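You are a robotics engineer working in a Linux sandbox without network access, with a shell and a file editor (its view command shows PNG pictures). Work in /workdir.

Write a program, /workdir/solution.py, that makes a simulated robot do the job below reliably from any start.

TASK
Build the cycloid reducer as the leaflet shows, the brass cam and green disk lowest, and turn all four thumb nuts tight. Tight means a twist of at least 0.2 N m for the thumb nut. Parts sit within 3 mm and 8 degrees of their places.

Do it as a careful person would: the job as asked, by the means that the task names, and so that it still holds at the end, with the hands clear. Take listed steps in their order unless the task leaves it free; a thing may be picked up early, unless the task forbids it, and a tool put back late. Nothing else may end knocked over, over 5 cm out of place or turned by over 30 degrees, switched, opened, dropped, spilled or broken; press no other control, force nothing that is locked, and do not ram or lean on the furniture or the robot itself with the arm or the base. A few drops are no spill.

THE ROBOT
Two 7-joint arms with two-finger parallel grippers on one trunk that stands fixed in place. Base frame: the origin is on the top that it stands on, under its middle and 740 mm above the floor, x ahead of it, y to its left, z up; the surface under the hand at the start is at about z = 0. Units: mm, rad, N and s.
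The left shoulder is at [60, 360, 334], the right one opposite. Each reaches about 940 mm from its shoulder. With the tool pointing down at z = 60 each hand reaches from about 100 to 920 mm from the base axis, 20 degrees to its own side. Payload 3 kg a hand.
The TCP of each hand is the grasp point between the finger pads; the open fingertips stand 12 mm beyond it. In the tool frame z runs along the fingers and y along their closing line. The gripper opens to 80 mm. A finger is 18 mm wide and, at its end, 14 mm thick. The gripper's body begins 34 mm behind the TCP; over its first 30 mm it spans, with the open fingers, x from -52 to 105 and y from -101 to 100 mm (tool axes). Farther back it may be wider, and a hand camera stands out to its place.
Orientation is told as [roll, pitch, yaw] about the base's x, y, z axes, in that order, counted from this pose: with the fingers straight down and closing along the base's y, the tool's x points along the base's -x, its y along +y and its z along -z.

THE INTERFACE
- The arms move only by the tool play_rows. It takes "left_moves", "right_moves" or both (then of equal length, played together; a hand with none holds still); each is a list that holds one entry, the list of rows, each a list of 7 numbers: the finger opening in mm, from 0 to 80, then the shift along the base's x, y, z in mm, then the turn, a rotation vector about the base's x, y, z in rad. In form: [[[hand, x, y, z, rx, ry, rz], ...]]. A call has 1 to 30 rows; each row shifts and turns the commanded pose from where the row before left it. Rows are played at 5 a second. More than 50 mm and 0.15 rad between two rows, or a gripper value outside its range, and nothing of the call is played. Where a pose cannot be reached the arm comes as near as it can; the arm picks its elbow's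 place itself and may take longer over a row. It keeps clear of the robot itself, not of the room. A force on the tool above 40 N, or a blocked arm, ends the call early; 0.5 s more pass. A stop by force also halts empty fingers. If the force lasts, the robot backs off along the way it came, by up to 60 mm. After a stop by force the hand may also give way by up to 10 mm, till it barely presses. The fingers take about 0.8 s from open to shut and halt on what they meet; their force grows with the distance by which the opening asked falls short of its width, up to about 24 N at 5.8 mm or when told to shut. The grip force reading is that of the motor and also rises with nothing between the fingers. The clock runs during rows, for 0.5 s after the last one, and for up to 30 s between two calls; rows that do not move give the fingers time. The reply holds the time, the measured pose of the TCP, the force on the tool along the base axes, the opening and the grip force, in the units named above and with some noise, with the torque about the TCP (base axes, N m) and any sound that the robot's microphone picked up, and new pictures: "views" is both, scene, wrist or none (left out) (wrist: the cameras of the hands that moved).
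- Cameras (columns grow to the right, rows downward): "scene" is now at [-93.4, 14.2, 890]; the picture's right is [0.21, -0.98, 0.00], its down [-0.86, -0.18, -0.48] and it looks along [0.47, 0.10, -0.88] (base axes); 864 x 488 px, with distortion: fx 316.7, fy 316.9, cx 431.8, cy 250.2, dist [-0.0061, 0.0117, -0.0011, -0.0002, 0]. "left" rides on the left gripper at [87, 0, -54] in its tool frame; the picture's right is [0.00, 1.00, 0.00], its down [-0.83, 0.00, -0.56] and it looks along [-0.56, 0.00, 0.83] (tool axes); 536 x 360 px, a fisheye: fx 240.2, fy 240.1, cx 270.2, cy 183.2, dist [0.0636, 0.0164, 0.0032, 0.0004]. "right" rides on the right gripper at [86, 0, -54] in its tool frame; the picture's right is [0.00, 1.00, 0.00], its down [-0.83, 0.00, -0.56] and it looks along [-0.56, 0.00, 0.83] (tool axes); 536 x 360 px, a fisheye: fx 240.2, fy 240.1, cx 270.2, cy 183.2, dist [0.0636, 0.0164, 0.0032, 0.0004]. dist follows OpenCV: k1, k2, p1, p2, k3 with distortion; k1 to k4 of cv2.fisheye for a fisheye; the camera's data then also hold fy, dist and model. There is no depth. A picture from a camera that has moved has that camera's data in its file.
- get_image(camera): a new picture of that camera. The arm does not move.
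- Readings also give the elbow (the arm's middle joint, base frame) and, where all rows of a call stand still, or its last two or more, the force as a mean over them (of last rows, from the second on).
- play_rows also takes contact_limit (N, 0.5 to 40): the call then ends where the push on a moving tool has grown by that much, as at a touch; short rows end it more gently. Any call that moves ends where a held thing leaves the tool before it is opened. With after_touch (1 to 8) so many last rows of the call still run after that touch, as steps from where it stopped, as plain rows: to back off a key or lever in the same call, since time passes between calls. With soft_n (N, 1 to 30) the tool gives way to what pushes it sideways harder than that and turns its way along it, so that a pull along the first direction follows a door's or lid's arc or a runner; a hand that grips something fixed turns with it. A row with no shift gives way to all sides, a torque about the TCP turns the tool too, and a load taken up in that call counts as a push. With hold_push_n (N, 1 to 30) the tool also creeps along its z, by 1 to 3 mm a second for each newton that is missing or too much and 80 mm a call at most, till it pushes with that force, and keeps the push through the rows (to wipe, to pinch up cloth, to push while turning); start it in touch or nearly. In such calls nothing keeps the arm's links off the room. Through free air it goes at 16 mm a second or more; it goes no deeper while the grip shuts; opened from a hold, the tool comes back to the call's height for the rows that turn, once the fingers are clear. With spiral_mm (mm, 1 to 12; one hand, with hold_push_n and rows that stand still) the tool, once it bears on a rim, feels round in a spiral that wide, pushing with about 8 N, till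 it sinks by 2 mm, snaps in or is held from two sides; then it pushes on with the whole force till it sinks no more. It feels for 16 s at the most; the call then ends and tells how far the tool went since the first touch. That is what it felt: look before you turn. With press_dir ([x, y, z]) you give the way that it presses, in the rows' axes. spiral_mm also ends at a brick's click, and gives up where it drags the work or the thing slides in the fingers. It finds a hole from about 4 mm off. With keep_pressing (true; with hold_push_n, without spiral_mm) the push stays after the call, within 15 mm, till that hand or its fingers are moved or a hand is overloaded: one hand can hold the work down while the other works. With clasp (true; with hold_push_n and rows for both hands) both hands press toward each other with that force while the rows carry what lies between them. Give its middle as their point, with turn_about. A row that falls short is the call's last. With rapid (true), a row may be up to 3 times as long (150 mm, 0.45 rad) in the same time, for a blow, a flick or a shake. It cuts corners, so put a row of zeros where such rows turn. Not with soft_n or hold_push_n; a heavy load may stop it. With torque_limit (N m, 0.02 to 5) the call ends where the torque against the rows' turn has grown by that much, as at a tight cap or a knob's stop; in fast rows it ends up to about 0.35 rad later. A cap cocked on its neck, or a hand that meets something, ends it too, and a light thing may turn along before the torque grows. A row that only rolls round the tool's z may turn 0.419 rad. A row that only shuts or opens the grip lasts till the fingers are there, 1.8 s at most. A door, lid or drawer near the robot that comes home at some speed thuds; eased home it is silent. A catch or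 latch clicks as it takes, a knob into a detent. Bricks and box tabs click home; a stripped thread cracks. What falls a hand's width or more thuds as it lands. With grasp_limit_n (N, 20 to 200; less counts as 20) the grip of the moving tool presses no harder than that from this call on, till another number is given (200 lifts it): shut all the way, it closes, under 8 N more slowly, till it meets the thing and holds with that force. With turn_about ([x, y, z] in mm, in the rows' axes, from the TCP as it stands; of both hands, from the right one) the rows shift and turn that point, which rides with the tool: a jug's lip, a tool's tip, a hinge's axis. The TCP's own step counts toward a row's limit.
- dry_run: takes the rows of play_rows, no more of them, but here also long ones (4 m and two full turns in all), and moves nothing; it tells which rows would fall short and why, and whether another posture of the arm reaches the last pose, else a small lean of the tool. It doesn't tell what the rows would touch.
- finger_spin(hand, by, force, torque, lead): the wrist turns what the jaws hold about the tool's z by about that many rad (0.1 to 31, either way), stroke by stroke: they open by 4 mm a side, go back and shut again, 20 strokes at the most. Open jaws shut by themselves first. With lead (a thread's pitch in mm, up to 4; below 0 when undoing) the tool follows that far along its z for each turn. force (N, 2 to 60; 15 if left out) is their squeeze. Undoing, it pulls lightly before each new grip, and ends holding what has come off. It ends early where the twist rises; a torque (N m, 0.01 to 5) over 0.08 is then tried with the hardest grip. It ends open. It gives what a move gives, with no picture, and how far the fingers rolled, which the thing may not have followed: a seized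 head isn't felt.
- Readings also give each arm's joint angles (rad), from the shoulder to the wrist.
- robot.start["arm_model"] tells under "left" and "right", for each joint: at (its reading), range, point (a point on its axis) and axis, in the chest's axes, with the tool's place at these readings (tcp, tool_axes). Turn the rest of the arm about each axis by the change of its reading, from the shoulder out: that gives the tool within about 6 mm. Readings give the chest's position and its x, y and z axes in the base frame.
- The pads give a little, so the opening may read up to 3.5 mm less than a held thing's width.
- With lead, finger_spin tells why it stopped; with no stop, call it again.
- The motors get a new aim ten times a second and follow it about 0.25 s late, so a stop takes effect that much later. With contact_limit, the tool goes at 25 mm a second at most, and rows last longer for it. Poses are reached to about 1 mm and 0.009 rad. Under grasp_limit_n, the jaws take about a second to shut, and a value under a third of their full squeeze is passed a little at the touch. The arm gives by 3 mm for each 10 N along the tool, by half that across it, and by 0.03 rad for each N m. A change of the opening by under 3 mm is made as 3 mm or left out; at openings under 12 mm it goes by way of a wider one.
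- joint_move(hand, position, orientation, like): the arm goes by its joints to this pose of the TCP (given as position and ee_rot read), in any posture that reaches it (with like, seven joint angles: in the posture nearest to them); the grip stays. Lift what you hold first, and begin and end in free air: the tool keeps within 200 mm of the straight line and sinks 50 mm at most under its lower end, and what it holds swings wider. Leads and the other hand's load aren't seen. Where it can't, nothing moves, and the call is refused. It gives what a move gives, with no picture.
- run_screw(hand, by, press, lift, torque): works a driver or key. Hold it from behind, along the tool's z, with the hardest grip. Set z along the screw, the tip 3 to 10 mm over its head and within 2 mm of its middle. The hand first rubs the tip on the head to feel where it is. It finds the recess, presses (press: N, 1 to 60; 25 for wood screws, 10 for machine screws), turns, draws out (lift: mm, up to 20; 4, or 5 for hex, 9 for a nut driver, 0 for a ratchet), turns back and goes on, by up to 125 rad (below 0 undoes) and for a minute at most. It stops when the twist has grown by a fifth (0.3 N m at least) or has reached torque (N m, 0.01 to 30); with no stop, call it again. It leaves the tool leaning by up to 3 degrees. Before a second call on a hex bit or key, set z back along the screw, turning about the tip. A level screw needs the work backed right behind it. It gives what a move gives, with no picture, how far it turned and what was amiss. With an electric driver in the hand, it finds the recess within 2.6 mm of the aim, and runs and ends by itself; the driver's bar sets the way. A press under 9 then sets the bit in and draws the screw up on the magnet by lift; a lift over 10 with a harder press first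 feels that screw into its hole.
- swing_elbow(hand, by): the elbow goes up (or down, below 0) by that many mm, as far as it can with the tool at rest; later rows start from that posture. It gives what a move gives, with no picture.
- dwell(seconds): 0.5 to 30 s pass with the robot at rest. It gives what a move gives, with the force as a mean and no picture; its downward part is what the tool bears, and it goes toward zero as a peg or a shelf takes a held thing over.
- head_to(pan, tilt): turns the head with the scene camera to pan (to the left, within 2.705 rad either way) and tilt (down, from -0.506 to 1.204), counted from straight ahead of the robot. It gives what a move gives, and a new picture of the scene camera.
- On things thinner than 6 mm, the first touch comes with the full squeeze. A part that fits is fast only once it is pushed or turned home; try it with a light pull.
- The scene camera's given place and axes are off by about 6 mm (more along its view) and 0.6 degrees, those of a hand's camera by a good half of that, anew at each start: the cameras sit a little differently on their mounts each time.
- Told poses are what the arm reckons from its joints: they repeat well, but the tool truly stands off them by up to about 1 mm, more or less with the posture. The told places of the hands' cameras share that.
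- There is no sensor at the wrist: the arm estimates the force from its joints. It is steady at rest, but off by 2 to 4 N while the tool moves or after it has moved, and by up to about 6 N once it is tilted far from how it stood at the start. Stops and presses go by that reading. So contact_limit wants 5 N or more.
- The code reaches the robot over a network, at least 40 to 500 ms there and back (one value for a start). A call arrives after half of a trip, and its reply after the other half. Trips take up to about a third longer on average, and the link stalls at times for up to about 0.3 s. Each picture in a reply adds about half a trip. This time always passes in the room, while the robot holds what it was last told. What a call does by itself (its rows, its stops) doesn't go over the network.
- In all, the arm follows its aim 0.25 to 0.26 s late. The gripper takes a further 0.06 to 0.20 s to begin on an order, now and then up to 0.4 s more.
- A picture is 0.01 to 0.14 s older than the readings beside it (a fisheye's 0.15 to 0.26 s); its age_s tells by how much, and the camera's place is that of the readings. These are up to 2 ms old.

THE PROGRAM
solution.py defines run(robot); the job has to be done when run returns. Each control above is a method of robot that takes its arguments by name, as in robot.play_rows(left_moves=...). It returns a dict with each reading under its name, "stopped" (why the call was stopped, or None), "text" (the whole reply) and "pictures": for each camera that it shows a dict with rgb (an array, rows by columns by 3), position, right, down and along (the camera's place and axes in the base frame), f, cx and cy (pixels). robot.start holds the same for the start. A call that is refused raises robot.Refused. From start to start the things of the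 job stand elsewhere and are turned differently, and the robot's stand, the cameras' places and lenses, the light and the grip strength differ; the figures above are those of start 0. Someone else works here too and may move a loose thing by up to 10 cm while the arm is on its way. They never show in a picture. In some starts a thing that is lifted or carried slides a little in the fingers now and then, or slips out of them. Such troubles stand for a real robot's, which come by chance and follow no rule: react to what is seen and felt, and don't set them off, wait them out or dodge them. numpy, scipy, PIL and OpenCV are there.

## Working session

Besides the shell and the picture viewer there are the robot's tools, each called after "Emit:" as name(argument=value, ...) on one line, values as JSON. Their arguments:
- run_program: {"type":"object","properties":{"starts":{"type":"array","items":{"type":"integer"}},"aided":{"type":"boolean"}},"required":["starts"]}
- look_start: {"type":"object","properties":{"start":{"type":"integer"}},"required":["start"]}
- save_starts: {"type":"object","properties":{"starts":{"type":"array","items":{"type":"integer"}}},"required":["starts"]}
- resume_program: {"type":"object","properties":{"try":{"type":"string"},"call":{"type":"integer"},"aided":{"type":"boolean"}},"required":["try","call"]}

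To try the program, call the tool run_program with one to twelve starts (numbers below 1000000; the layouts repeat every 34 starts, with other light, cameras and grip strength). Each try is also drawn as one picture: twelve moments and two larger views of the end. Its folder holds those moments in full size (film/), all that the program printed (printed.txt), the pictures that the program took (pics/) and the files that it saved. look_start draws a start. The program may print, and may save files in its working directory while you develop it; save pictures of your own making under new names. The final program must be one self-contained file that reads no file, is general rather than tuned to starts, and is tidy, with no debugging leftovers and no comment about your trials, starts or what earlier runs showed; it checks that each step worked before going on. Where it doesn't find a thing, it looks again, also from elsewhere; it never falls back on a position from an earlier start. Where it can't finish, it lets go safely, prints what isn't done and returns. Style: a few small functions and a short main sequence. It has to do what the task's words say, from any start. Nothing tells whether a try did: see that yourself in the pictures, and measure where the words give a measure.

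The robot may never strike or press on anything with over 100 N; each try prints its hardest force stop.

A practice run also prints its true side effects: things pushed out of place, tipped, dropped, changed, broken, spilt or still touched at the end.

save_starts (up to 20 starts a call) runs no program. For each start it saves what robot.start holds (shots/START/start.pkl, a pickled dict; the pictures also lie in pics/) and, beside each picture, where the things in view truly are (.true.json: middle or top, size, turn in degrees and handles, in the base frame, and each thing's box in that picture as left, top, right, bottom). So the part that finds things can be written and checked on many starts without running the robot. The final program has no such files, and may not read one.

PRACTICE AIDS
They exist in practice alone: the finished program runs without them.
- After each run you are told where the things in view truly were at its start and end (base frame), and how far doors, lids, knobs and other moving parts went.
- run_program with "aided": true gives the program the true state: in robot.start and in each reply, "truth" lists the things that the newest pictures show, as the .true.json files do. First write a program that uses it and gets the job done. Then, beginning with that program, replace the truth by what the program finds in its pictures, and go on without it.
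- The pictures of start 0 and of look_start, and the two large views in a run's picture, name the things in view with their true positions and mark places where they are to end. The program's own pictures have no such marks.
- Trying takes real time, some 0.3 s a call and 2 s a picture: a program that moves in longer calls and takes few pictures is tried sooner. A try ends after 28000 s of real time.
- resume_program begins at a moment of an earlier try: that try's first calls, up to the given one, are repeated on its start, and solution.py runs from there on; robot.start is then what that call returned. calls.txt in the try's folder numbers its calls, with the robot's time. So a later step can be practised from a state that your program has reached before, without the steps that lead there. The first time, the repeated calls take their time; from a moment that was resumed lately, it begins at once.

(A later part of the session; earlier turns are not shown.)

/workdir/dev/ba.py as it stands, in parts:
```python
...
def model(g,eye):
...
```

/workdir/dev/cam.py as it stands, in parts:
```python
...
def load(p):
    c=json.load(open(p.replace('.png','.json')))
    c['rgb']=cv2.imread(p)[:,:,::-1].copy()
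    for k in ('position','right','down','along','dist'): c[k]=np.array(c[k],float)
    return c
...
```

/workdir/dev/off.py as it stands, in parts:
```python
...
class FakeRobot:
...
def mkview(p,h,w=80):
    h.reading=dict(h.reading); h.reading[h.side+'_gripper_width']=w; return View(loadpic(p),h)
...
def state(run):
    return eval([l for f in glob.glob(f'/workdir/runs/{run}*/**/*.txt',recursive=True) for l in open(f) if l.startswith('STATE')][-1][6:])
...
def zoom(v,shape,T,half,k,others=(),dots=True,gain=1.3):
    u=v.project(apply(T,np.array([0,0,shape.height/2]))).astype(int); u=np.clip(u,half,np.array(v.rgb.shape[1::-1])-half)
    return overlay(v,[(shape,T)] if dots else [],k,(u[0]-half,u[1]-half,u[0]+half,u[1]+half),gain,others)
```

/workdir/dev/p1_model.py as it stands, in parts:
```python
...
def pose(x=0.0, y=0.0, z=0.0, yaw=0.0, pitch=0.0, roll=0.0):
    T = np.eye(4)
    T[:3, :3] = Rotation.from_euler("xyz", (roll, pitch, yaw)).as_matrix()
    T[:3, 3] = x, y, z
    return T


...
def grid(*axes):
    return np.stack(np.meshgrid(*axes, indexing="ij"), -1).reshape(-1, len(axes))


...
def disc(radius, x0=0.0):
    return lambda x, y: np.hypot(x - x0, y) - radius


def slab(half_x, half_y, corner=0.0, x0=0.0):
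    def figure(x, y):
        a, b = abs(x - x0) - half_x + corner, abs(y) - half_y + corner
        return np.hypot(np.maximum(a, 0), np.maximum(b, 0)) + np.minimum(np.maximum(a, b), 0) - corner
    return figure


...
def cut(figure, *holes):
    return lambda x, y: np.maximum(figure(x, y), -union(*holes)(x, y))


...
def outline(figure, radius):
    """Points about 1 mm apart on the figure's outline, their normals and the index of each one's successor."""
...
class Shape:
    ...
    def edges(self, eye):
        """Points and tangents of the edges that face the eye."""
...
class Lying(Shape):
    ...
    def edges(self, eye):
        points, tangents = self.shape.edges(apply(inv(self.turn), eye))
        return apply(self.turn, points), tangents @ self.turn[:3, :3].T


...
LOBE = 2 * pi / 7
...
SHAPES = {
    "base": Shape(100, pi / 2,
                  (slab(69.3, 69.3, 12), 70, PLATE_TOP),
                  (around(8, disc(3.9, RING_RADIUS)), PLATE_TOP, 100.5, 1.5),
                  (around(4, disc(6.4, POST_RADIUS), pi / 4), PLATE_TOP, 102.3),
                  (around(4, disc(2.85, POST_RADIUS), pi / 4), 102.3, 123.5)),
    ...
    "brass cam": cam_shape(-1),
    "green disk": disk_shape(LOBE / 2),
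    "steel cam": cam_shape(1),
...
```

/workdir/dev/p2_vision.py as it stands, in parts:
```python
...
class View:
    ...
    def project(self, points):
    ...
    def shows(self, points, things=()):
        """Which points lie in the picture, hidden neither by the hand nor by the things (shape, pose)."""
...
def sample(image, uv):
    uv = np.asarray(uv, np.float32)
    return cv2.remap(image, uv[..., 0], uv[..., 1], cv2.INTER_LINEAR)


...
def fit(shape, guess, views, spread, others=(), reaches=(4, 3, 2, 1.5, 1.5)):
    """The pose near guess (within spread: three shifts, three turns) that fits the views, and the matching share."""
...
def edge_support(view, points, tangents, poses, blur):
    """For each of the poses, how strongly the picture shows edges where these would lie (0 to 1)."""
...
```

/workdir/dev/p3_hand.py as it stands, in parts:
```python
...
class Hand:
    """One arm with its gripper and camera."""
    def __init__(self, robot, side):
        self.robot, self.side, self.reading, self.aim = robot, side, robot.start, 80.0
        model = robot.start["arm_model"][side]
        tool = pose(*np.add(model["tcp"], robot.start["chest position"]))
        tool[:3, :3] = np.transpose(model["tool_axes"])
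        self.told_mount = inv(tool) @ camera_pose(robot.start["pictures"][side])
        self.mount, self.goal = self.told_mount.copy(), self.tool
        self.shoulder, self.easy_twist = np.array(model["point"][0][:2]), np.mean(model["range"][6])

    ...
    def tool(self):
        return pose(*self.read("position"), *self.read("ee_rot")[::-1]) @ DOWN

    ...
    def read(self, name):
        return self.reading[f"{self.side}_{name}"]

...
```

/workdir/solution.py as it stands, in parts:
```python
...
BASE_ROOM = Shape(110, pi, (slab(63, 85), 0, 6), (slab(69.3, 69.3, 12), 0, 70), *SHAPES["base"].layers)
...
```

Emit:
run_program(starts=[3], aided=true)

```text
start 3: the program ran to its end; ended at 148 s after 65 calls; force stops 0; side effects: none; picture: runs/031_start3/film.png
truly, at the start (base frame, mm): ring roller middle [433.0, 231.0, 11.0], turned 148.0 degrees; ring roller middle [376.0, -159.0, 11.0], turned 145.0 degrees; ring roller middle [283.0, -180.0, 17.0], turned -140.0 degrees; ring roller middle [321.0, -84.0, 17.0], turned -141.0 degrees; ring roller middle [410.0, 5.0, 11.0], turned 96.0 degrees; ring roller middle [370.0, -3.0, 11.0], turned 150.0 degrees; ring roller middle [437.0, 146.0, 11.0], turned 124.0 degrees; ring roller middle [343.0, -246.0, 11.0], turned 158.0 degrees; brass cam middle [326.0, 288.0, 5.0], turned 153.0 degrees; lobed disk middle [195.0, 330.0, 4.0], turned 107.0 degrees; steel cam middle [404.0, 70.0, 5.0], turned 70.0 degrees; output flange middle [409.0, -77.0, 25.0], turned -78.0 degrees; ball bearing middle [614.0, -123.0, 6.0], turned 121.0 degrees; spider cover middle [387.0, 518.0, 4.0], turned 110.0 degrees; thumb nut middle [111.0, -32.0, 6.0], turned 146.0 degrees; thumb nut middle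 [113.0, 39.0, 6.0], turned -148.0 degrees
truly, at the end (base frame, mm): ring roller middle [433.0, 231.0, 11.0], turned 148.0 degrees; ring roller middle [376.0, -159.0, 11.0], turned 145.0 degrees; ring roller middle [283.0, -180.0, 17.0], turned -140.0 degrees; ring roller middle [321.0, -84.0, 17.0], turned -141.0 degrees; ring roller middle [410.0, 5.0, 11.0], turned 96.0 degrees; ring roller middle [370.0, -3.0, 11.0], turned 150.0 degrees; ring roller middle [437.0, 146.0, 11.0], turned 124.0 degrees; ring roller middle [343.0, -246.0, 11.0], turned 158.0 degrees; brass cam middle [326.0, 288.0, 5.0], turned 153.0 degrees; lobed disk middle [195.0, 330.0, 4.0], turned 107.0 degrees; steel cam middle [404.0, 70.0, 5.0], turned 70.0 degrees; output flange middle [409.0, -77.0, 25.0], turned -78.0 degrees; ball bearing middle [614.0, -123.0, 6.0], turned 121.0 degrees; spider cover middle [387.0, 518.0, 4.0], turned 110.0 degrees; thumb nut middle [111.0, -32.0, 6.0], turned 146.0 degrees; thumb nut middle [113.0, 39.0, 6.0], turned -148.0 degrees
2.64] 0.7 
l [342.    -0.68 166.51  -0.62   0.     0.2 ] dev [-20, -25] [ 0.33 -0.22  0.37  2.76  0.1   0.79 -1.48] 1.6 
l [336.    -0.69 167.71   0.6    0.     0.2 ] dev [-36, -45] [ 0.17 -0.26  0.56  2.77  0.19  0.8  -0.33] 1.6 
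     swing -45 1.1 [ 0.59  0.08 -1.51  0.12  0.07  0.15] None 
l [339.03  -0.72 167.11   1.82  -0.     0.2 ] dev [-52, -65] [ 0.   -0.29  0.76  2.77  0.28  0.81  0.82] 1.7 
     swing -32 1.6 [-0.06  0.16 -1.51 -0.04  0.04 -0.05] None 
l [420.     0.   430.     0.79   0.     0.  ] dev [-13, 12] [ 0.09 -0.44 -0.08  2.27 -0.04  1.31  0.04] 1.8 
r [392.05  -0.1  205.    -0.11   0.08   0.06] dev [-14, -9] [-0.01 -0.23 -0.12  2.68  0.08  0.75  0.82] 0.7 
r [243.31  -0.17 205.    -0.5    0.14   0.04] dev [249] [-1.07 -1.22  0.99  3.03  1.03  1.42  0.46] 0.4 
     swing 247 1.1 [ 0.3   0.1  -0.1  -0.   -0.    0.06] None 
r [255.     0.   205.     0.79   0.     0.59] dev [238, 204] [-1.14 -0.74  1.18  2.7   0.51  1.47 -0.53] 1.2 
     swing 67 1.8 [ 0.2   0.3  -0.1   0.14 -0.11  0.02] None 
r [279.02   0.94 205.     0.75   0.02   0.59] dev [101, 106] [-0.03 -0.41  0.98  2.65  0.29  1.35 -0.25] 1.1 
     swing 49 1.6 [ 0.2   0.2  -0.3  -0.   -0.   -0.06] None 
r [454.86   0.58 205.     0.2    0.22   0.33] dev [-10, -9] [0.12 0.1  0.4  2.26 0.17 1.14 0.42] 0.5 
r [380.     0.   205.     0.79   0.     0.35] dev [4, 5] [-0.13 -0.11  0.13  2.51  0.01  1.09 -0.01] 0.6 
r [573.41   1.12 167.61  -1.8    0.     0.  ] dev [1, -16, 40, 162] [ 2.2   0.67 -1.15  2.08  0.79  0.92  2.07] 1.3 
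     swing 162 1.1 [-0.42 -0.03 -1.21  0.    0.    0.14] None 
r [567.31   1.13 167.61  -0.61   0.     0.  ] dev [138, 115] [ 2.07  0.5  -0.97  2.12  0.58  0.81  1.  ] 1.4 
     swing 74 1.4 [-0.32  0.25 -1.31 -0.03 -0.11  0.19] None 
r [562.04   1.12 167.61   0.6    0.     0.  ] dev [58, 44] [ 1.62  0.31 -0.5   2.17  0.22  0.71  0.03] 1.5 
     swing 44 1.2 [-0.09 -0.75 -1.31 -0.01 -0.21  0.02] None 
r [564.4    1.11 167.61   1.81   0.     0.  ] dev [37, 27] [ 1.42  0.29 -0.32  2.17  0.13  0.7  -1.12] 1.3 
     swing 27 1.1 [-0.18 -0.38 -1.21 -0.1  -0.27  0.37] None 
r [420.     0.   430.     0.79   0.     0.  ] dev [-3, -85, -113] [ 0.77 -0.56 -0.63  2.25 -0.32  1.38  0.28] 0.6 
     swing -46 1.6 [-0.1  -0.3  -0.2   0.11  0.29  0.29] None 
joint 72.7 [399.8, 99.5, 199.6] [0.003, 0.004, -0.995] [0.658, -0.136, -0.003, 2.613, -0.007, 0.667, -0.335] 0 
joint 2.1 [479.9, 360.2, 430.3] [-0.003, -0.005, -0.002] [0.094, -0.447, -0.08, 2.272, -0.033, 1.309, 0.028] 12
```

```bash
cd /workdir/runs; head -n 22 031*/printed.txt
```

```text
l [420.     0.   430.     0.79   0.     0.  ] dev [-24] [-0.18 -0.45  0.15  2.27  0.07  1.32 -0.06] 0.3 
r [420.     0.   430.     0.79   0.     0.  ] dev [-3, -24] [ 0.18 -0.45 -0.15  2.27 -0.07  1.32  0.06] 0.4 
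l [392.05   0.1  205.     1.68  -0.08   0.06] dev [-22, -17] [-0.34 -0.23  0.23  2.68  0.19  0.76  0.73] 0.7 
l [243.31   0.17 205.     2.07  -0.14   0.04] dev [-247] [-1.07 -1.22  0.99  3.03  1.03  1.42  0.46] 0.7 
     swing -247 1.2 [-0.1 -0.2 -0.7  0.   0.   0. ] None 
l [255.     0.   205.     0.79   0.     0.59] dev [-236, -204] [-1.15 -0.74  1.19  2.7   0.51  1.48 -0.52] 1.0 
     swing -65 1.9 [-0.1   0.3  -0.3   0.19  0.17 -0.13] None 
l [279.02  -0.94 205.     0.82  -0.02   0.59] dev [-102, -107] [-0.03 -0.41  0.97  2.65  0.29  1.35 -0.25] 0.9 
     swing -49 1.5 [-0.2  -0.2  -0.5  -0.18  0.04 -0.08] None 
l [454.86  -0.58 205.     1.37  -0.22   0.33] dev [10, 10] [0.12 0.11 0.4  2.26 0.17 1.14 0.42] 0.8 
l [380.     0.   205.     0.79   0.     0.35] dev [-5, -5] [-0.13 -0.11  0.13  2.51  0.01  1.09 -0.01] 1.1 
l [349.21  -0.69 165.04  -1.81   0.     0.2 ] dev [-8, -12, -14, -16] [ 0.45 -0.19  0.26  2.74  0.06  0.78 -2.64] 0.7 
l [342.    -0.68 166.51  -0.62   0.     0.2 ] dev [-20, -25] [ 0.33 -0.22  0.37  2.76  0.1   0.79 -1.48] 1.6 
l [336.    -0.69 167.71   0.6    0.     0.2 ] dev [-36, -45] [ 0.17 -0.26  0.56  2.77  0.19  0.8  -0.33] 1.6 
     swing -45 1.1 [ 0.59  0.08 -1.51  0.12  0.07  0.15] None 
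l [339.03  -0.72 167.11   1.82  -0.     0.2 ] dev [-52, -65] [ 0.   -0.29  0.76  2.77  0.28  0.81  0.82] 1.7 
     swing -32 1.6 [-0.06  0.16 -1.51 -0.04  0.04 -0.05] None 
l [420.     0.   430.     0.79   0.     0.  ] dev [-13, 12] [ 0.09 -0.44 -0.08  2.27 -0.04  1.31  0.04] 1.8 
r [392.05  -0.1  205.    -0.11   0.08   0.06] dev [-14, -9] [-0.01 -0.23 -0.12  2.68  0.08  0.75  0.82] 0.7 
r [243.31  -0.17 205.    -0.5    0.14   0.04] dev [249] [-1.07 -1.22  0.99  3.03  1.03  1.42  0.46] 0.4 
     swing 247 1.1 [ 0.3   0.1  -0.1  -0.   -0.    0.06] None 
r [255.     0.   205.     0.79   0.     0.59] dev [238, 204] [-1.14 -0.74  1.18  2.7   0.51  1.47 -0.53] 1.2 
```

```bash
cd /workdir/dev
ls ../runs/030_start1/pics | head -20; python3 - <<'EOF'
import cv2,glob,numpy as np
f=sorted(glob.glob('/workdir/runs/030_start7/pics/*.png')); print([x.split('/')[-1] for x in f])
f=[x for x in f if '000_' not in x]
ims=[cv2.imread(x) for x in f]; ims=ims[:6]+ims[11:17]
cv2.imwrite('/workdir/pics/a.png',np.vstack([np.hstack(ims[i:i+3]) for i in range(0,12,3)]))
EOF
```

```text
000_left.json
000_left.png
000_right.json
000_right.png
000_scene.json
000_scene.png
005_left.json
005_left.png
008_left.json
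008_left.png
012_left.json
012_left.png
015_left.json
015_left.png
017_left.json
017_left.png
020_left.json
020_left.png
024_left.json
024_left.png
['000_left.png', '000_right.png', '000_scene.png', '005_left.png', '008_left.png', '011_left.png', '013_left.png', '016_left.png', '019_left.png', '023_left.png', '026_left.png', '028_left.png', '031_left.png', '034_left.png', '038_right.png', '041_right.png', '044_right.png', '046_right.png', '049_right.png', '052_right.png', '055_right.png', '057_right.png', '060_right.png', '062_right.png', '065_right.png']
```

View /workdir/pics/a.png

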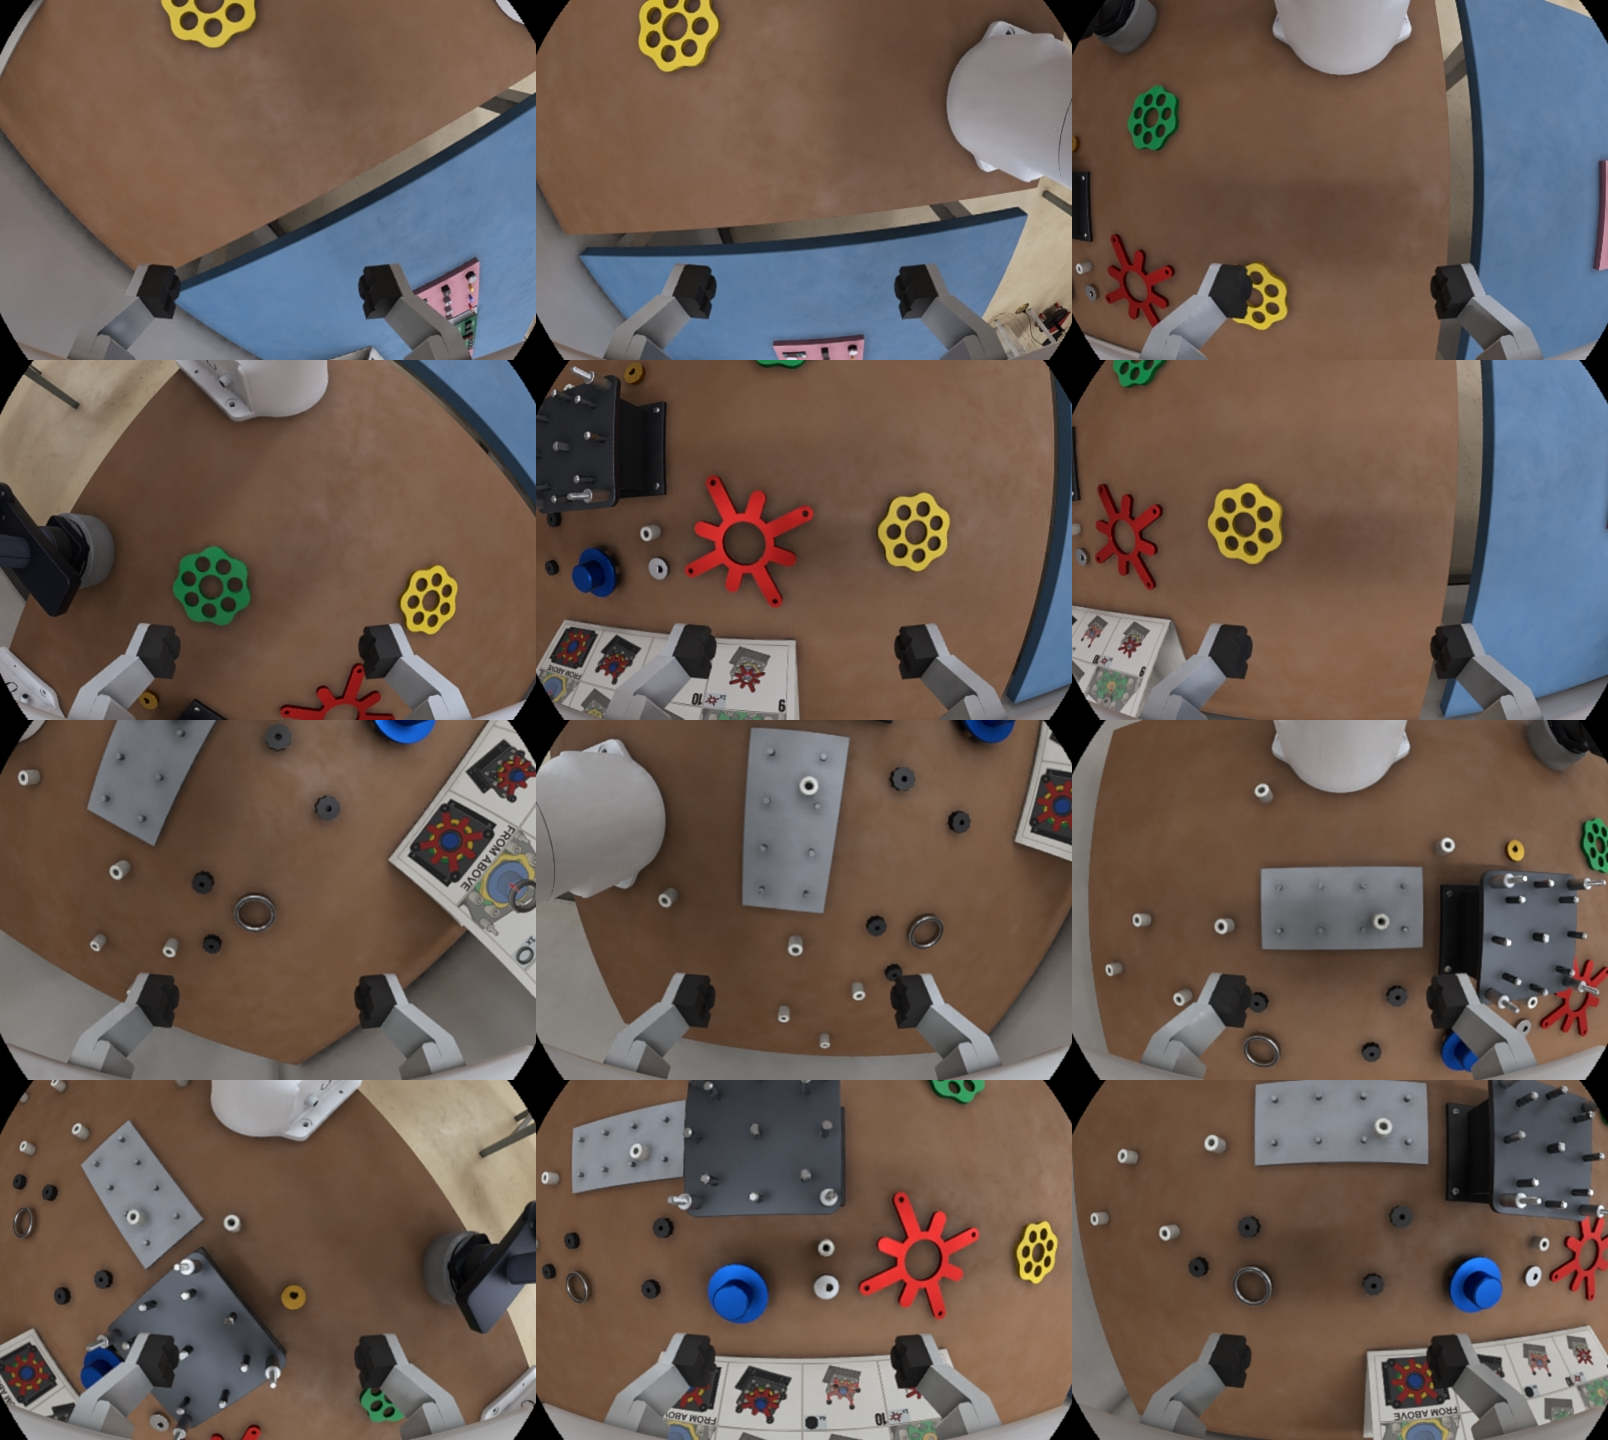

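```bash
cd /workdir/dev; python3 - <<'EOF'
s=open('p3_hand.py').read()
s=s.replace("""self.shoulder, self.easy_twist = np.array(model["point"][0][:2]), np.mean(model["range"][6])""",
"""self.shoulder = np.array(model["point"][0][:2])
        self.easy_twist = -np.mean(model["range"][6]) * round(np.dot(model["axis"][6], tool[:3, 2]))""")
open('p3_hand.py','w').write(s)
EOF
cat >> off.py <<'EOF'
def load_run(n,run='030'):
    d=glob.glob(f'/workdir/runs/{run}_start{n}')[0]; S=eval(open(d+'/state.txt').read()[6:]); r=FakeRobot(n%34)
    hands=[Hand(r,'left'),Hand(r,'right')]; views=[]
    for h,m,b in zip(hands,S['mount'],S['base']):
        h.mount,h.base=np.array(m),np.array(b)
        views.append([mkview(f,h) for f in sorted(glob.glob(f'{d}/pics/*_{h.side}.png')) if '/000_' not in f])
    return hands,views
def truths(n):
    out=[]
    for f in sorted(glob.glob(f'/workdir/shots/{n}/pics/*.true.json')):
        for t in json.load(open(f))['things']:
            if not any(t['centre']==o['centre'] for o in out): out.append(t)
    return out
L12=[1,18,2,3,6,7,10,13,14,20,24,33]
EOF
cat > t_chart.py <<'EOF'
from off import *
xs,ys=np.arange(-40,800,2.),np.arange(-860,880,2.)
ims=[]
for n in (1,18,7,24):
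    hands,(a,b)=load_run(n); views=a[:6]+b[:6]; print([h.easy_twist for h in hands])
    tot=0;W=1e-9
    for v in views:
        P=grid(xs[::4],ys[::4],[0]); sh=(len(xs[::4]),len(ys[::4]))
        w=(v.shows(P,[(BASE_ROOM,hands[0].base)])*(300/norm(P-v.pose[:3,3],axis=1))**8).reshape(sh)
        uv=v.project(grid(xs,ys,[0])).reshape(len(xs),len(ys),2)
        w=cv2.resize(cv2.erode(w,np.ones((3,3))),(len(ys),len(xs)))[...,None]
        tot=tot+w*sample(v.rgb,uv); W=W+w
    im=(tot/W)[::-1,::-1,::-1]; ims.append(np.clip(im*1.3,0,255).astype('uint8'))
cv2.imwrite('../pics/a.png',np.vstack([np.hstack(ims[:2]),np.hstack(ims[2:])]))
EOF
time python3 t_chart.py
```

```text
[np.float64(-0.7854000000000001), np.float64(0.7854000000000001)]
[np.float64(-0.7854000000000001), np.float64(0.7854000000000001)]
[np.float64(-0.7854000000000001), np.float64(0.7854000000000001)]
[np.float64(-0.7854000000000001), np.float64(0.7854000000000001)]
real	0m4.889s
user	0m7.606s
sys	0m0.250s
```

View /workdir/pics/a.png

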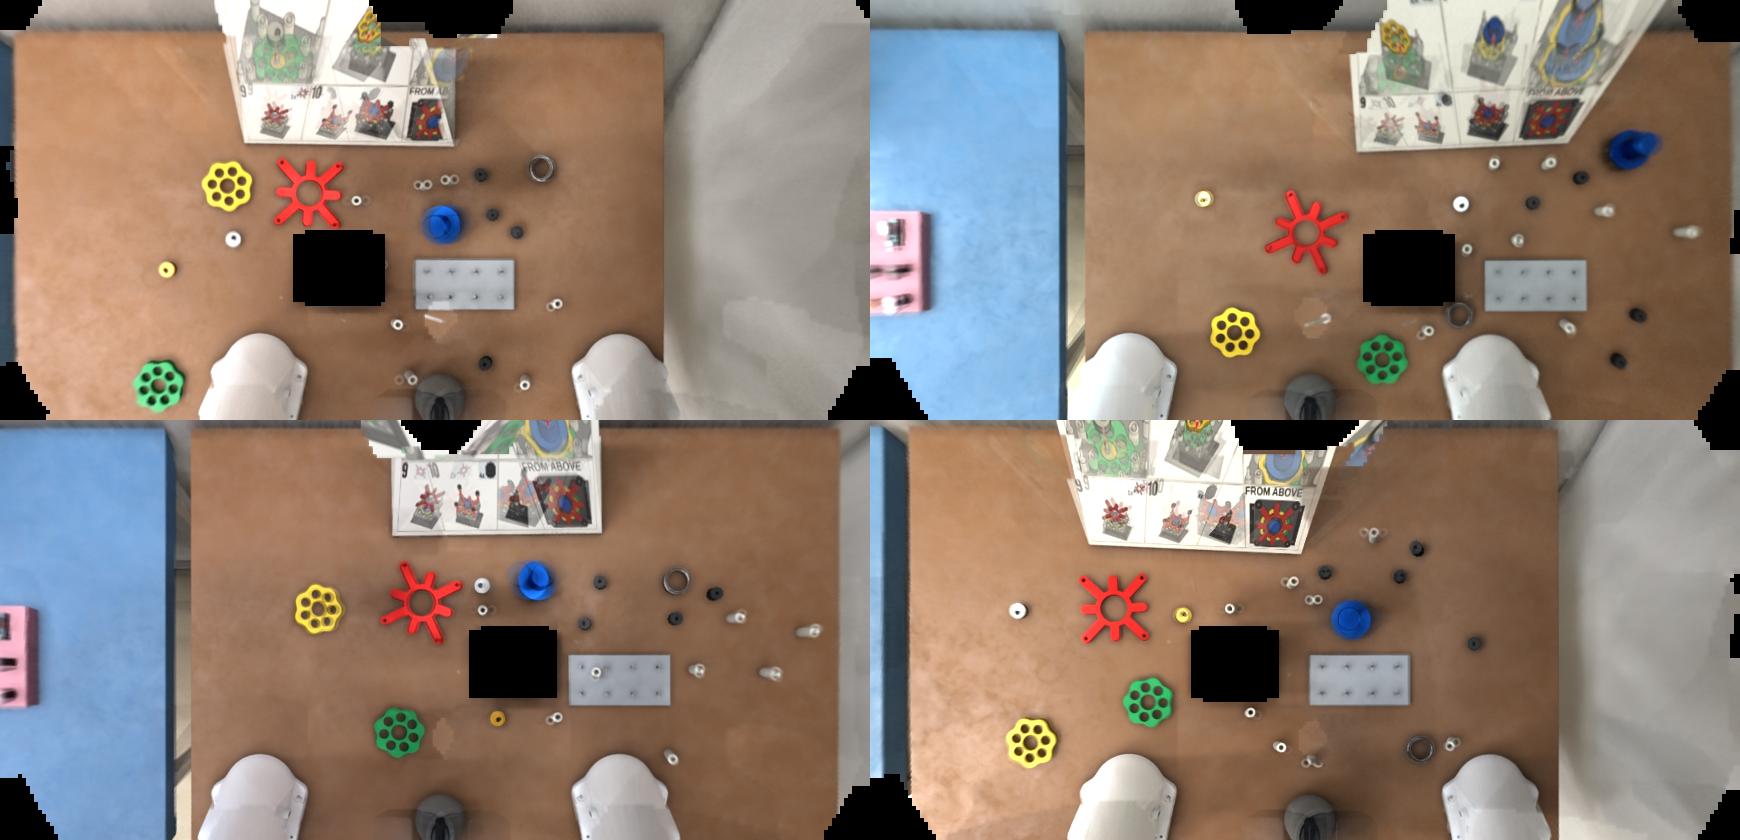

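```bash
cd /workdir/dev; cat > chart.py <<'EOF'
from scipy.ndimage import maximum_filter
class Chart:
    """Pictures laid on level planes over a stretch of the table, the nearest one counting most."""

    def __init__(self, views, low, high, things=(), cell=1.5):
        self.views, self.things, self.cell, self.planes = views, things, cell, {}
        self.xs, self.ys = (a + cell * np.arange(6 * int((b - a) / cell / 6)) for a, b in zip(low, high))

    def plane(self, z):
        """The colours and the edge directions (as doubled angles) at this height."""
        if z not in self.planes:
            xs, ys, size = self.xs.reshape(-1, 6).mean(1), self.ys.reshape(-1, 6).mean(1), (len(self.ys), len(self.xs))
            points, total = grid(xs, ys, [z]), np.full((*size[::-1], 6), 1e-9, np.float32)
            for view in self.views:
                distance = norm(points - view.pose[:3, 3], axis=1)
                weight = (distance < 620) * (300 / distance) ** 4
                weight[weight > 0] *= view.shows(points[weight > 0], self.things)
                weight = cv2.resize(cv2.erode(weight.reshape(len(xs), -1).astype(np.float32), None), size)
                tones = sample(view.tones, cv2.resize(view.project(points).reshape(len(xs), -1, 2).astype(np.float32), size))
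                dx, dy = (cv2.Sobel(tones, cv2.CV_32F, *d, scale=0.125) for d in ((0, 1), (1, 0)))
                tensor = cv2.transform(np.dstack([dx * dx, dx * dy, dy * dy]).reshape(size[1], -1, 3), np.ones((1, 3))).reshape(*size[::-1], 3)
                xx, xy, yy = cv2.split(cv2.GaussianBlur(tensor, (0, 0), 0.8))
                total += weight[..., None] * np.dstack([tones, (xx - yy) / (xx + yy + 0.08), 2 * xy / (xx + yy + 0.08), 1 + 0 * xx])
            total /= total[..., 5:]
            self.planes[z] = total[..., :3] ** 2 - 8, total[..., 3], total[..., 4]
        return self.planes[z]

    def match(self, figure, radius, z, yaws):
        """For each cell the best support of the figure's outline at that height, and the yaw that gives it."""
        xy, normal, _ = outline(figure, radius)
        half, scores = int(radius / self.cell) + 2, []
        for yaw in yaws:
            cells = np.round(xy @ pose(yaw=yaw)[:2, :2].T / self.cell).astype(int) + half
            angle, kernel = 2 * (np.arctan2(*normal.T[::-1]) + yaw), np.zeros((2, 2 * half + 1, 2 * half + 1), np.float32)
            np.add.at(kernel, (slice(None), *cells.T), np.array([cos(angle), sin(angle)]) / len(xy))
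            scores.append(sum(cv2.filter2D(image, -1, k, borderType=cv2.BORDER_CONSTANT) for image, k in zip(self.plane(z)[1:], kernel)))
        return np.max(scores, 0), np.asarray(yaws)[np.argmax(scores, 0)]
EOF
cat > t_det.py <<'EOF'
from off import *
exec(open('chart.py').read())
K={'roller':(cut(disc(8.7),disc(4.4)),9,22,0),'roller6':(cut(disc(8.7),disc(4.4)),9,29,0),'nut':(disc(12.35),13,9,0),'cam':(disc(14.7),15,9,0),'bearing':(cut(disc(26),disc(20)),26,9,0),
'green':(SHAPES['green disk'].layers[0].figure,50,9,LOBE),'cover':(SHAPES['cover'].layers[0].figure,90,9,pi/2),'flange':(disc(37),37,22,0),'lying':(slab(11,9.5),15,9,pi)}
for n in map(int,sys.argv[1:]):
    hands,(a,b)=load_run(n); views=a[:6]+b[:6]; t=time.time()
    c=Chart(views,(-20,-830),(720,720),[(BASE_ROOM,hands[0].base)]); tr=truths(n)
    for k,(fig,r,z,per) in K.items():
        s,yaw=c.match(fig,r,z,np.arange(0,per or .01,3/r))
        ij=np.argwhere((s==maximum_filter(s,9))&(s>.2)); ij=ij[np.argsort(-s[tuple(ij.T)])][:{'roller':12,'nut':10,'cam':7,'lying':6}.get(k,3)]
        out=[]
        for i,j in ij:
            p=np.array([c.xs[i],c.ys[j]]); d=min(tr,key=lambda t:norm(p-t['centre'][:2])); e=norm(p-d['centre'][:2])
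            out.append(f"{s[i,j]:.2f}:{d['name'].split()[-1][:4] if e<5 else str(p.astype(int)).replace(' ',',')}")
        print(n,k,' '.join(out))
    print(time.time()-t)
EOF
python3 t_det.py 1 7 13 18
```

```text
1 roller 0.87:roll 0.86:roll 0.86:roll 0.86:roll 0.86:roll 0.85:roll 0.83:roll 0.81:[,20,556] 0.79:[,38,572] 0.79:[,62,568] 0.79:[,22,532] 0.76:[,41,517]
1 roller6 0.85:roll 0.76:[,29,526] 0.75:[,28,550]
1 nut 0.92:disk 0.91:cam 0.89:cam 0.85:[395,418] 0.85:[451,437] 0.85:[428,451] 0.84:[409,397] 0.84:[434,394] 0.84:[404,442] 0.84:[452,412]
1 cam 0.96:disk 0.96:cam 0.94:cam 0.91:disk 0.76:nut 0.72:[407,392] 0.71:[446,-83]
1 bearing 0.87:bear 0.77:cove 0.41:[,61,544]
1 green 0.90:disk 0.67:disk 0.26:[548,,17]
1 cover 0.84:cove
1 flange 0.89:flan 0.52:[,53,524] 0.49:[,65,536]
1 lying 0.60:[451,412] 0.59:[,,8,544] 0.59:[410,398] 0.58:[,679,-822] 0.58:[448,436] 0.58:[406,440]
6.013476610183716
7 roller 0.89:roll 0.86:roll 0.85:roll 0.85:roll 0.85:roll 0.82:roll 0.80:roll 0.78:roll 0.64:[149,,79] 0.62:[191,,65] 0.62:[152,103] 0.61:[173,116]
7 roller6 0.85:roll 0.81:[,136,-453] 0.76:[,400,-573]
7 nut 0.90:cam 0.89:disk 0.86:[448,248] 0.86:[389,250] 0.86:cam 0.85:[406,269] 0.85:[418,212] 0.84:[433,269] 0.84:[395,224] 0.84:disk
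7 cam 0.96:disk 0.95:cam 0.93:cam 0.92:disk 0.80:[,400,-467] 0.78:[,449,-543] 0.77:nut
7 bearing 0.81:bear 0.74:cove 0.50:[,481,-200]
7 green 0.91:disk 0.67:disk 0.22:flan
7 cover 0.84:cove
7 flange 0.93:flan 0.39:[,629,-273] 0.38:[,589,-153]
7 lying 0.59:[430,268] 0.59:[,688,-822] 0.58:[407,268] 0.58:[391,248] 0.57:[439,224] 0.57:[445,248]
5.6527180671691895
13 roller 0.88:roll 0.87:roll 0.86:roll 0.86:roll 0.85:roll 0.84:roll 0.84:roll 0.68:[127,100] 0.65:[109,-96] 0.64:[137,122] 0.62:[127,143] 0.60:[104,,94]
13 roller6 0.76:[,413,-494] 0.72:roll 0.70:[110,-98]
13 nut 0.92:disk 0.86:cam 0.83:[134,119] 0.82:cam 0.82:[122,142] 0.81:[124,,97] 0.81:[,,88,-116] 0.80:[,77,131] 0.80:[,97,148] 0.78:[,79,104]
13 cam 0.95:disk 0.93:cam 0.90:disk 0.88:cam 0.76:nut 0.75:[,569,-512] 0.72:[,416,-369]
13 bearing 0.80:bear 0.72:cove 0.34:cam
13 green 0.88:disk 0.66:disk 0.25:[,616,-306]
13 cover 0.77:cove
13 flange 0.65:flan 0.42:[110,122] 0.41:[659,,92]
13 lying 0.72:roll 0.58:[121,142] 0.57:[133,116] 0.57:[,98,145] 0.56:[,80,130] 0.56:[122,,97]
6.043024778366089
18 roller 0.87:roll 0.85:roll 0.85:roll 0.84:roll 0.82:roll 0.82:roll 0.81:roll 0.72:roll 0.68:[136,124] 0.67:[115,136] 0.64:[158,133] 0.64:[,113,-135]
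18 roller6 0.77:roll 0.76:roll 0.72:[,157,-503]
18 nut 0.90:disk 0.89:cam 0.87:cam 0.82:[164,155] 0.82:disk 0.81:[133,121] 0.80:[107,160] 0.80:[151,176] 0.80:[157,130] 0.80:[110,134]
18 cam 0.95:disk 0.93:cam 0.93:cam 0.90:disk 0.77:nut 0.77:[,391,-443] 0.71:[160,128]
18 bearing 0.73:bear 0.72:cove 0.46:[,508,-665]
18 green 0.87:disk 0.67:disk 0.23:[172,157]
18 cover 0.73:cove
18 flange 0.69:flan 0.46:disk 0.40:[,547,-467]
18 lying 0.59:[,679,-822] 0.57:[115,136] 0.57:[155,133] 0.57:[149,176] 0.57:[125,176] 0.57:[109,160]
5.9339752197265625
```

```bash
cd /workdir/dev; cat > t_col.py <<'EOF'
from off import *
exec(open('chart.py').read())
R={'ring roller':(6.3,22),'brass cam':(11.5,9),'steel cam':(11.5,9),'thumb nut':(8,12),'ball bearing':(23,12),'lobed disk':(42,9),'output flange':(29,22),'spider cover':(30,8),'table':(0,0)}
out={k:[] for k in R}
for n in L12:
    hands,(a,b)=load_run(n); views=a[:6]+b[:6]
    c=Chart(views,(-20,-830),(720,720),[(BASE_ROOM,hands[0].base)])
    tab=np.median(c.plane(9)[0][100:400,300:800].reshape(-1,3),0)
    hsv=lambda x:cv2.cvtColor(np.float32(x)[None,None],cv2.COLOR_RGB2HSV)[0,0]
    out['table'].append(hsv(tab))
    for t in truths(n):
        if t['name'] not in R: continue
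        r,z=R[t['name']]; an=np.linspace(0,6.2,20); p=np.c_[t['centre'][0]+r*cos(an),t['centre'][1]+r*sin(an)]
        col=np.median(sample(c.plane({22:22}.get(z,9))[0],((p-(c.xs[0],c.ys[0]))/c.cell)[None,:,::-1])[0],0)
        out[t['name']].append(hsv(col)/(1,1,tab.max()))
for k,v in out.items():
    v=np.array(v); print(k,len(v))
    if k in('lobed disk','brass cam','steel cam','table','ball bearing'): print(' '.join(f'{h:.0f}/{s:.2f}/{b:.2f}' for h,s,b in v))
    else: print(np.percentile(v,[0,5,50,95,100],axis=0).T)
EOF
python3 t_col.py
```

```text
ring roller 96
[[ 20.69  23.48  39.16 332.78 354.57]
 [  0.01   0.02   0.07   0.14   0.22]
 [  0.93   1.29   1.61   1.92   2.07]]
brass cam 12
46/0.49/2.15 53/0.37/2.00 34/0.72/1.17 46/0.55/2.07 37/0.75/1.25 40/0.67/1.37 44/0.32/2.03 43/0.61/1.71 41/0.65/1.73 42/0.62/1.33 48/0.57/2.24 45/0.57/1.81
steel cam 12
18/0.03/1.91 157/0.02/1.59 18/0.10/1.28 187/0.03/1.89 22/0.10/0.96 241/0.02/1.56 354/0.03/1.78 344/0.01/1.47 345/0.03/1.15 31/0.01/1.27 31/0.01/2.34 31/0.08/1.02
thumb nut 13
[[ 14.53  23.25 254.05 355.79 355.8 ]
 [  0.01   0.01   0.03   0.08   0.08]
 [  0.29   0.3    0.35   0.5    0.51]]
ball bearing 12
18/0.05/0.87 39/0.09/0.60 5/0.08/0.91 28/0.09/0.82 15/0.09/0.55 16/0.08/0.65 6/0.06/0.98 22/0.13/0.72 331/0.05/0.83 18/0.09/0.57 21/0.07/0.66 14/0.03/1.13
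lobed disk 23
137/0.45/1.54 49/0.67/2.10 140/0.67/0.98 51/0.72/1.66 138/0.64/1.07 46/0.72/2.15 142/0.68/1.27 139/0.57/1.17 47/0.73/2.02 143/0.69/1.03 49/0.66/1.86 140/0.58/1.11 47/0.61/1.97 139/0.64/0.98 46/0.75/1.74 144/0.64/1.27 50/0.71/1.80 143/0.66/1.15 51/0.65/1.80 142/0.65/1.56 51/0.60/2.49 141/0.64/1.21 48/0.73/1.61
output flange 12
[[216.61 216.75 217.11 220.06 222.18]
 [  0.88   0.88   0.9    0.93   0.93]
 [  0.63   0.65   1.33   1.61   1.65]]
spider cover 12
[[0.61 0.61 1.38 1.92 1.97]
 [0.76 0.77 0.79 0.83 0.84]
 [1.46 1.46 1.66 2.04 2.07]]
table 12
24/0.43/110.95 27/0.41/117.69 22/0.46/96.91 26/0.42/97.69 24/0.43/94.20 23/0.41/110.57 22/0.44/117.20 24/0.44/103.23 21/0.40/101.78 25/0.42/131.59 25/0.42/98.40 25/0.42/114.60
```

```bash
cd /workdir/dev; cat > t_shaft2.py <<'EOF'
from off import *
ims=[]
for n in L12:
    hands,vs=load_run(n); yaws=np.radians(np.arange(0,360,5)); tot=0; row=[]
    for h,views in zip(hands,vs):
        for v in views[6:]:
            B,q=fit(SHAPES['base'],h.base,[v],(2,2,2,.003,.003,.01)); S=B@pose(0,0,78)
            s=np.array([edge_support(v,*v.edges(SHAPES['shaft'],S@pose(yaw=a)),[S@pose(yaw=a)],.7)[0] for a in yaws]); row.append(int(np.degrees(yaws[s.argmax()]))); 
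            if v is not views[-1]: tot=tot+s
        ims.append(zoom(v,SHAPES['shaft'],S,18,5,dots=False))
    print(n,row,round(np.degrees(yaws[tot.argmax()])),(tot[::18]/8).round(2))
cv2.imwrite('../pics/a.png',np.vstack([np.hstack(ims[i:i+8]) for i in range(0,24,8)]))
EOF
time python3 t_shaft2.py
```

```text
1 [95, 95, 90, 80, 90, 95, 90, 80, 80, 90] 90 [0.49 0.66 0.47 0.47]
18 [90, 90, 95, 85, 85, 75, 90, 75, 95, 90] 90 [0.4  0.64 0.42 0.44]
2 [90, 100, 90, 80, 90, 95, 90, 90, 80, 95] 90 [0.39 0.62 0.39 0.42]
3 [90, 80, 90, 95, 90, 85, 80, 95, 85, 90] 95 [0.45 0.64 0.44 0.46]
6 [95, 95, 90, 85, 70, 95, 90, 100, 80, 90] 90 [0.42 0.63 0.41 0.43]
7 [90, 95, 90, 85, 90, 95, 90, 95, 80, 80] 90 [0.4  0.64 0.4  0.45]
10 [95, 90, 90, 85, 70, 90, 85, 85, 95, 90] 90 [0.41 0.65 0.41 0.45]
13 [90, 95, 85, 85, 95, 90, 85, 90, 80, 95] 90 [0.38 0.64 0.41 0.41]
14 [95, 80, 95, 90, 85, 85, 85, 105, 75, 80] 85 [0.42 0.62 0.4  0.41]
20 [90, 90, 90, 85, 90, 90, 90, 95, 75, 85] 90 [0.42 0.65 0.42 0.44]
24 [95, 80, 85, 100, 90, 90, 90, 100, 90, 90] 90 [0.46 0.64 0.47 0.47]
33 [90, 95, 90, 90, 80, 105, 85, 90, 85, 100] 90 [0.44 0.67 0.41 0.46]
real	2m4.396s
user	2m3.794s
sys	0m0.231s
```

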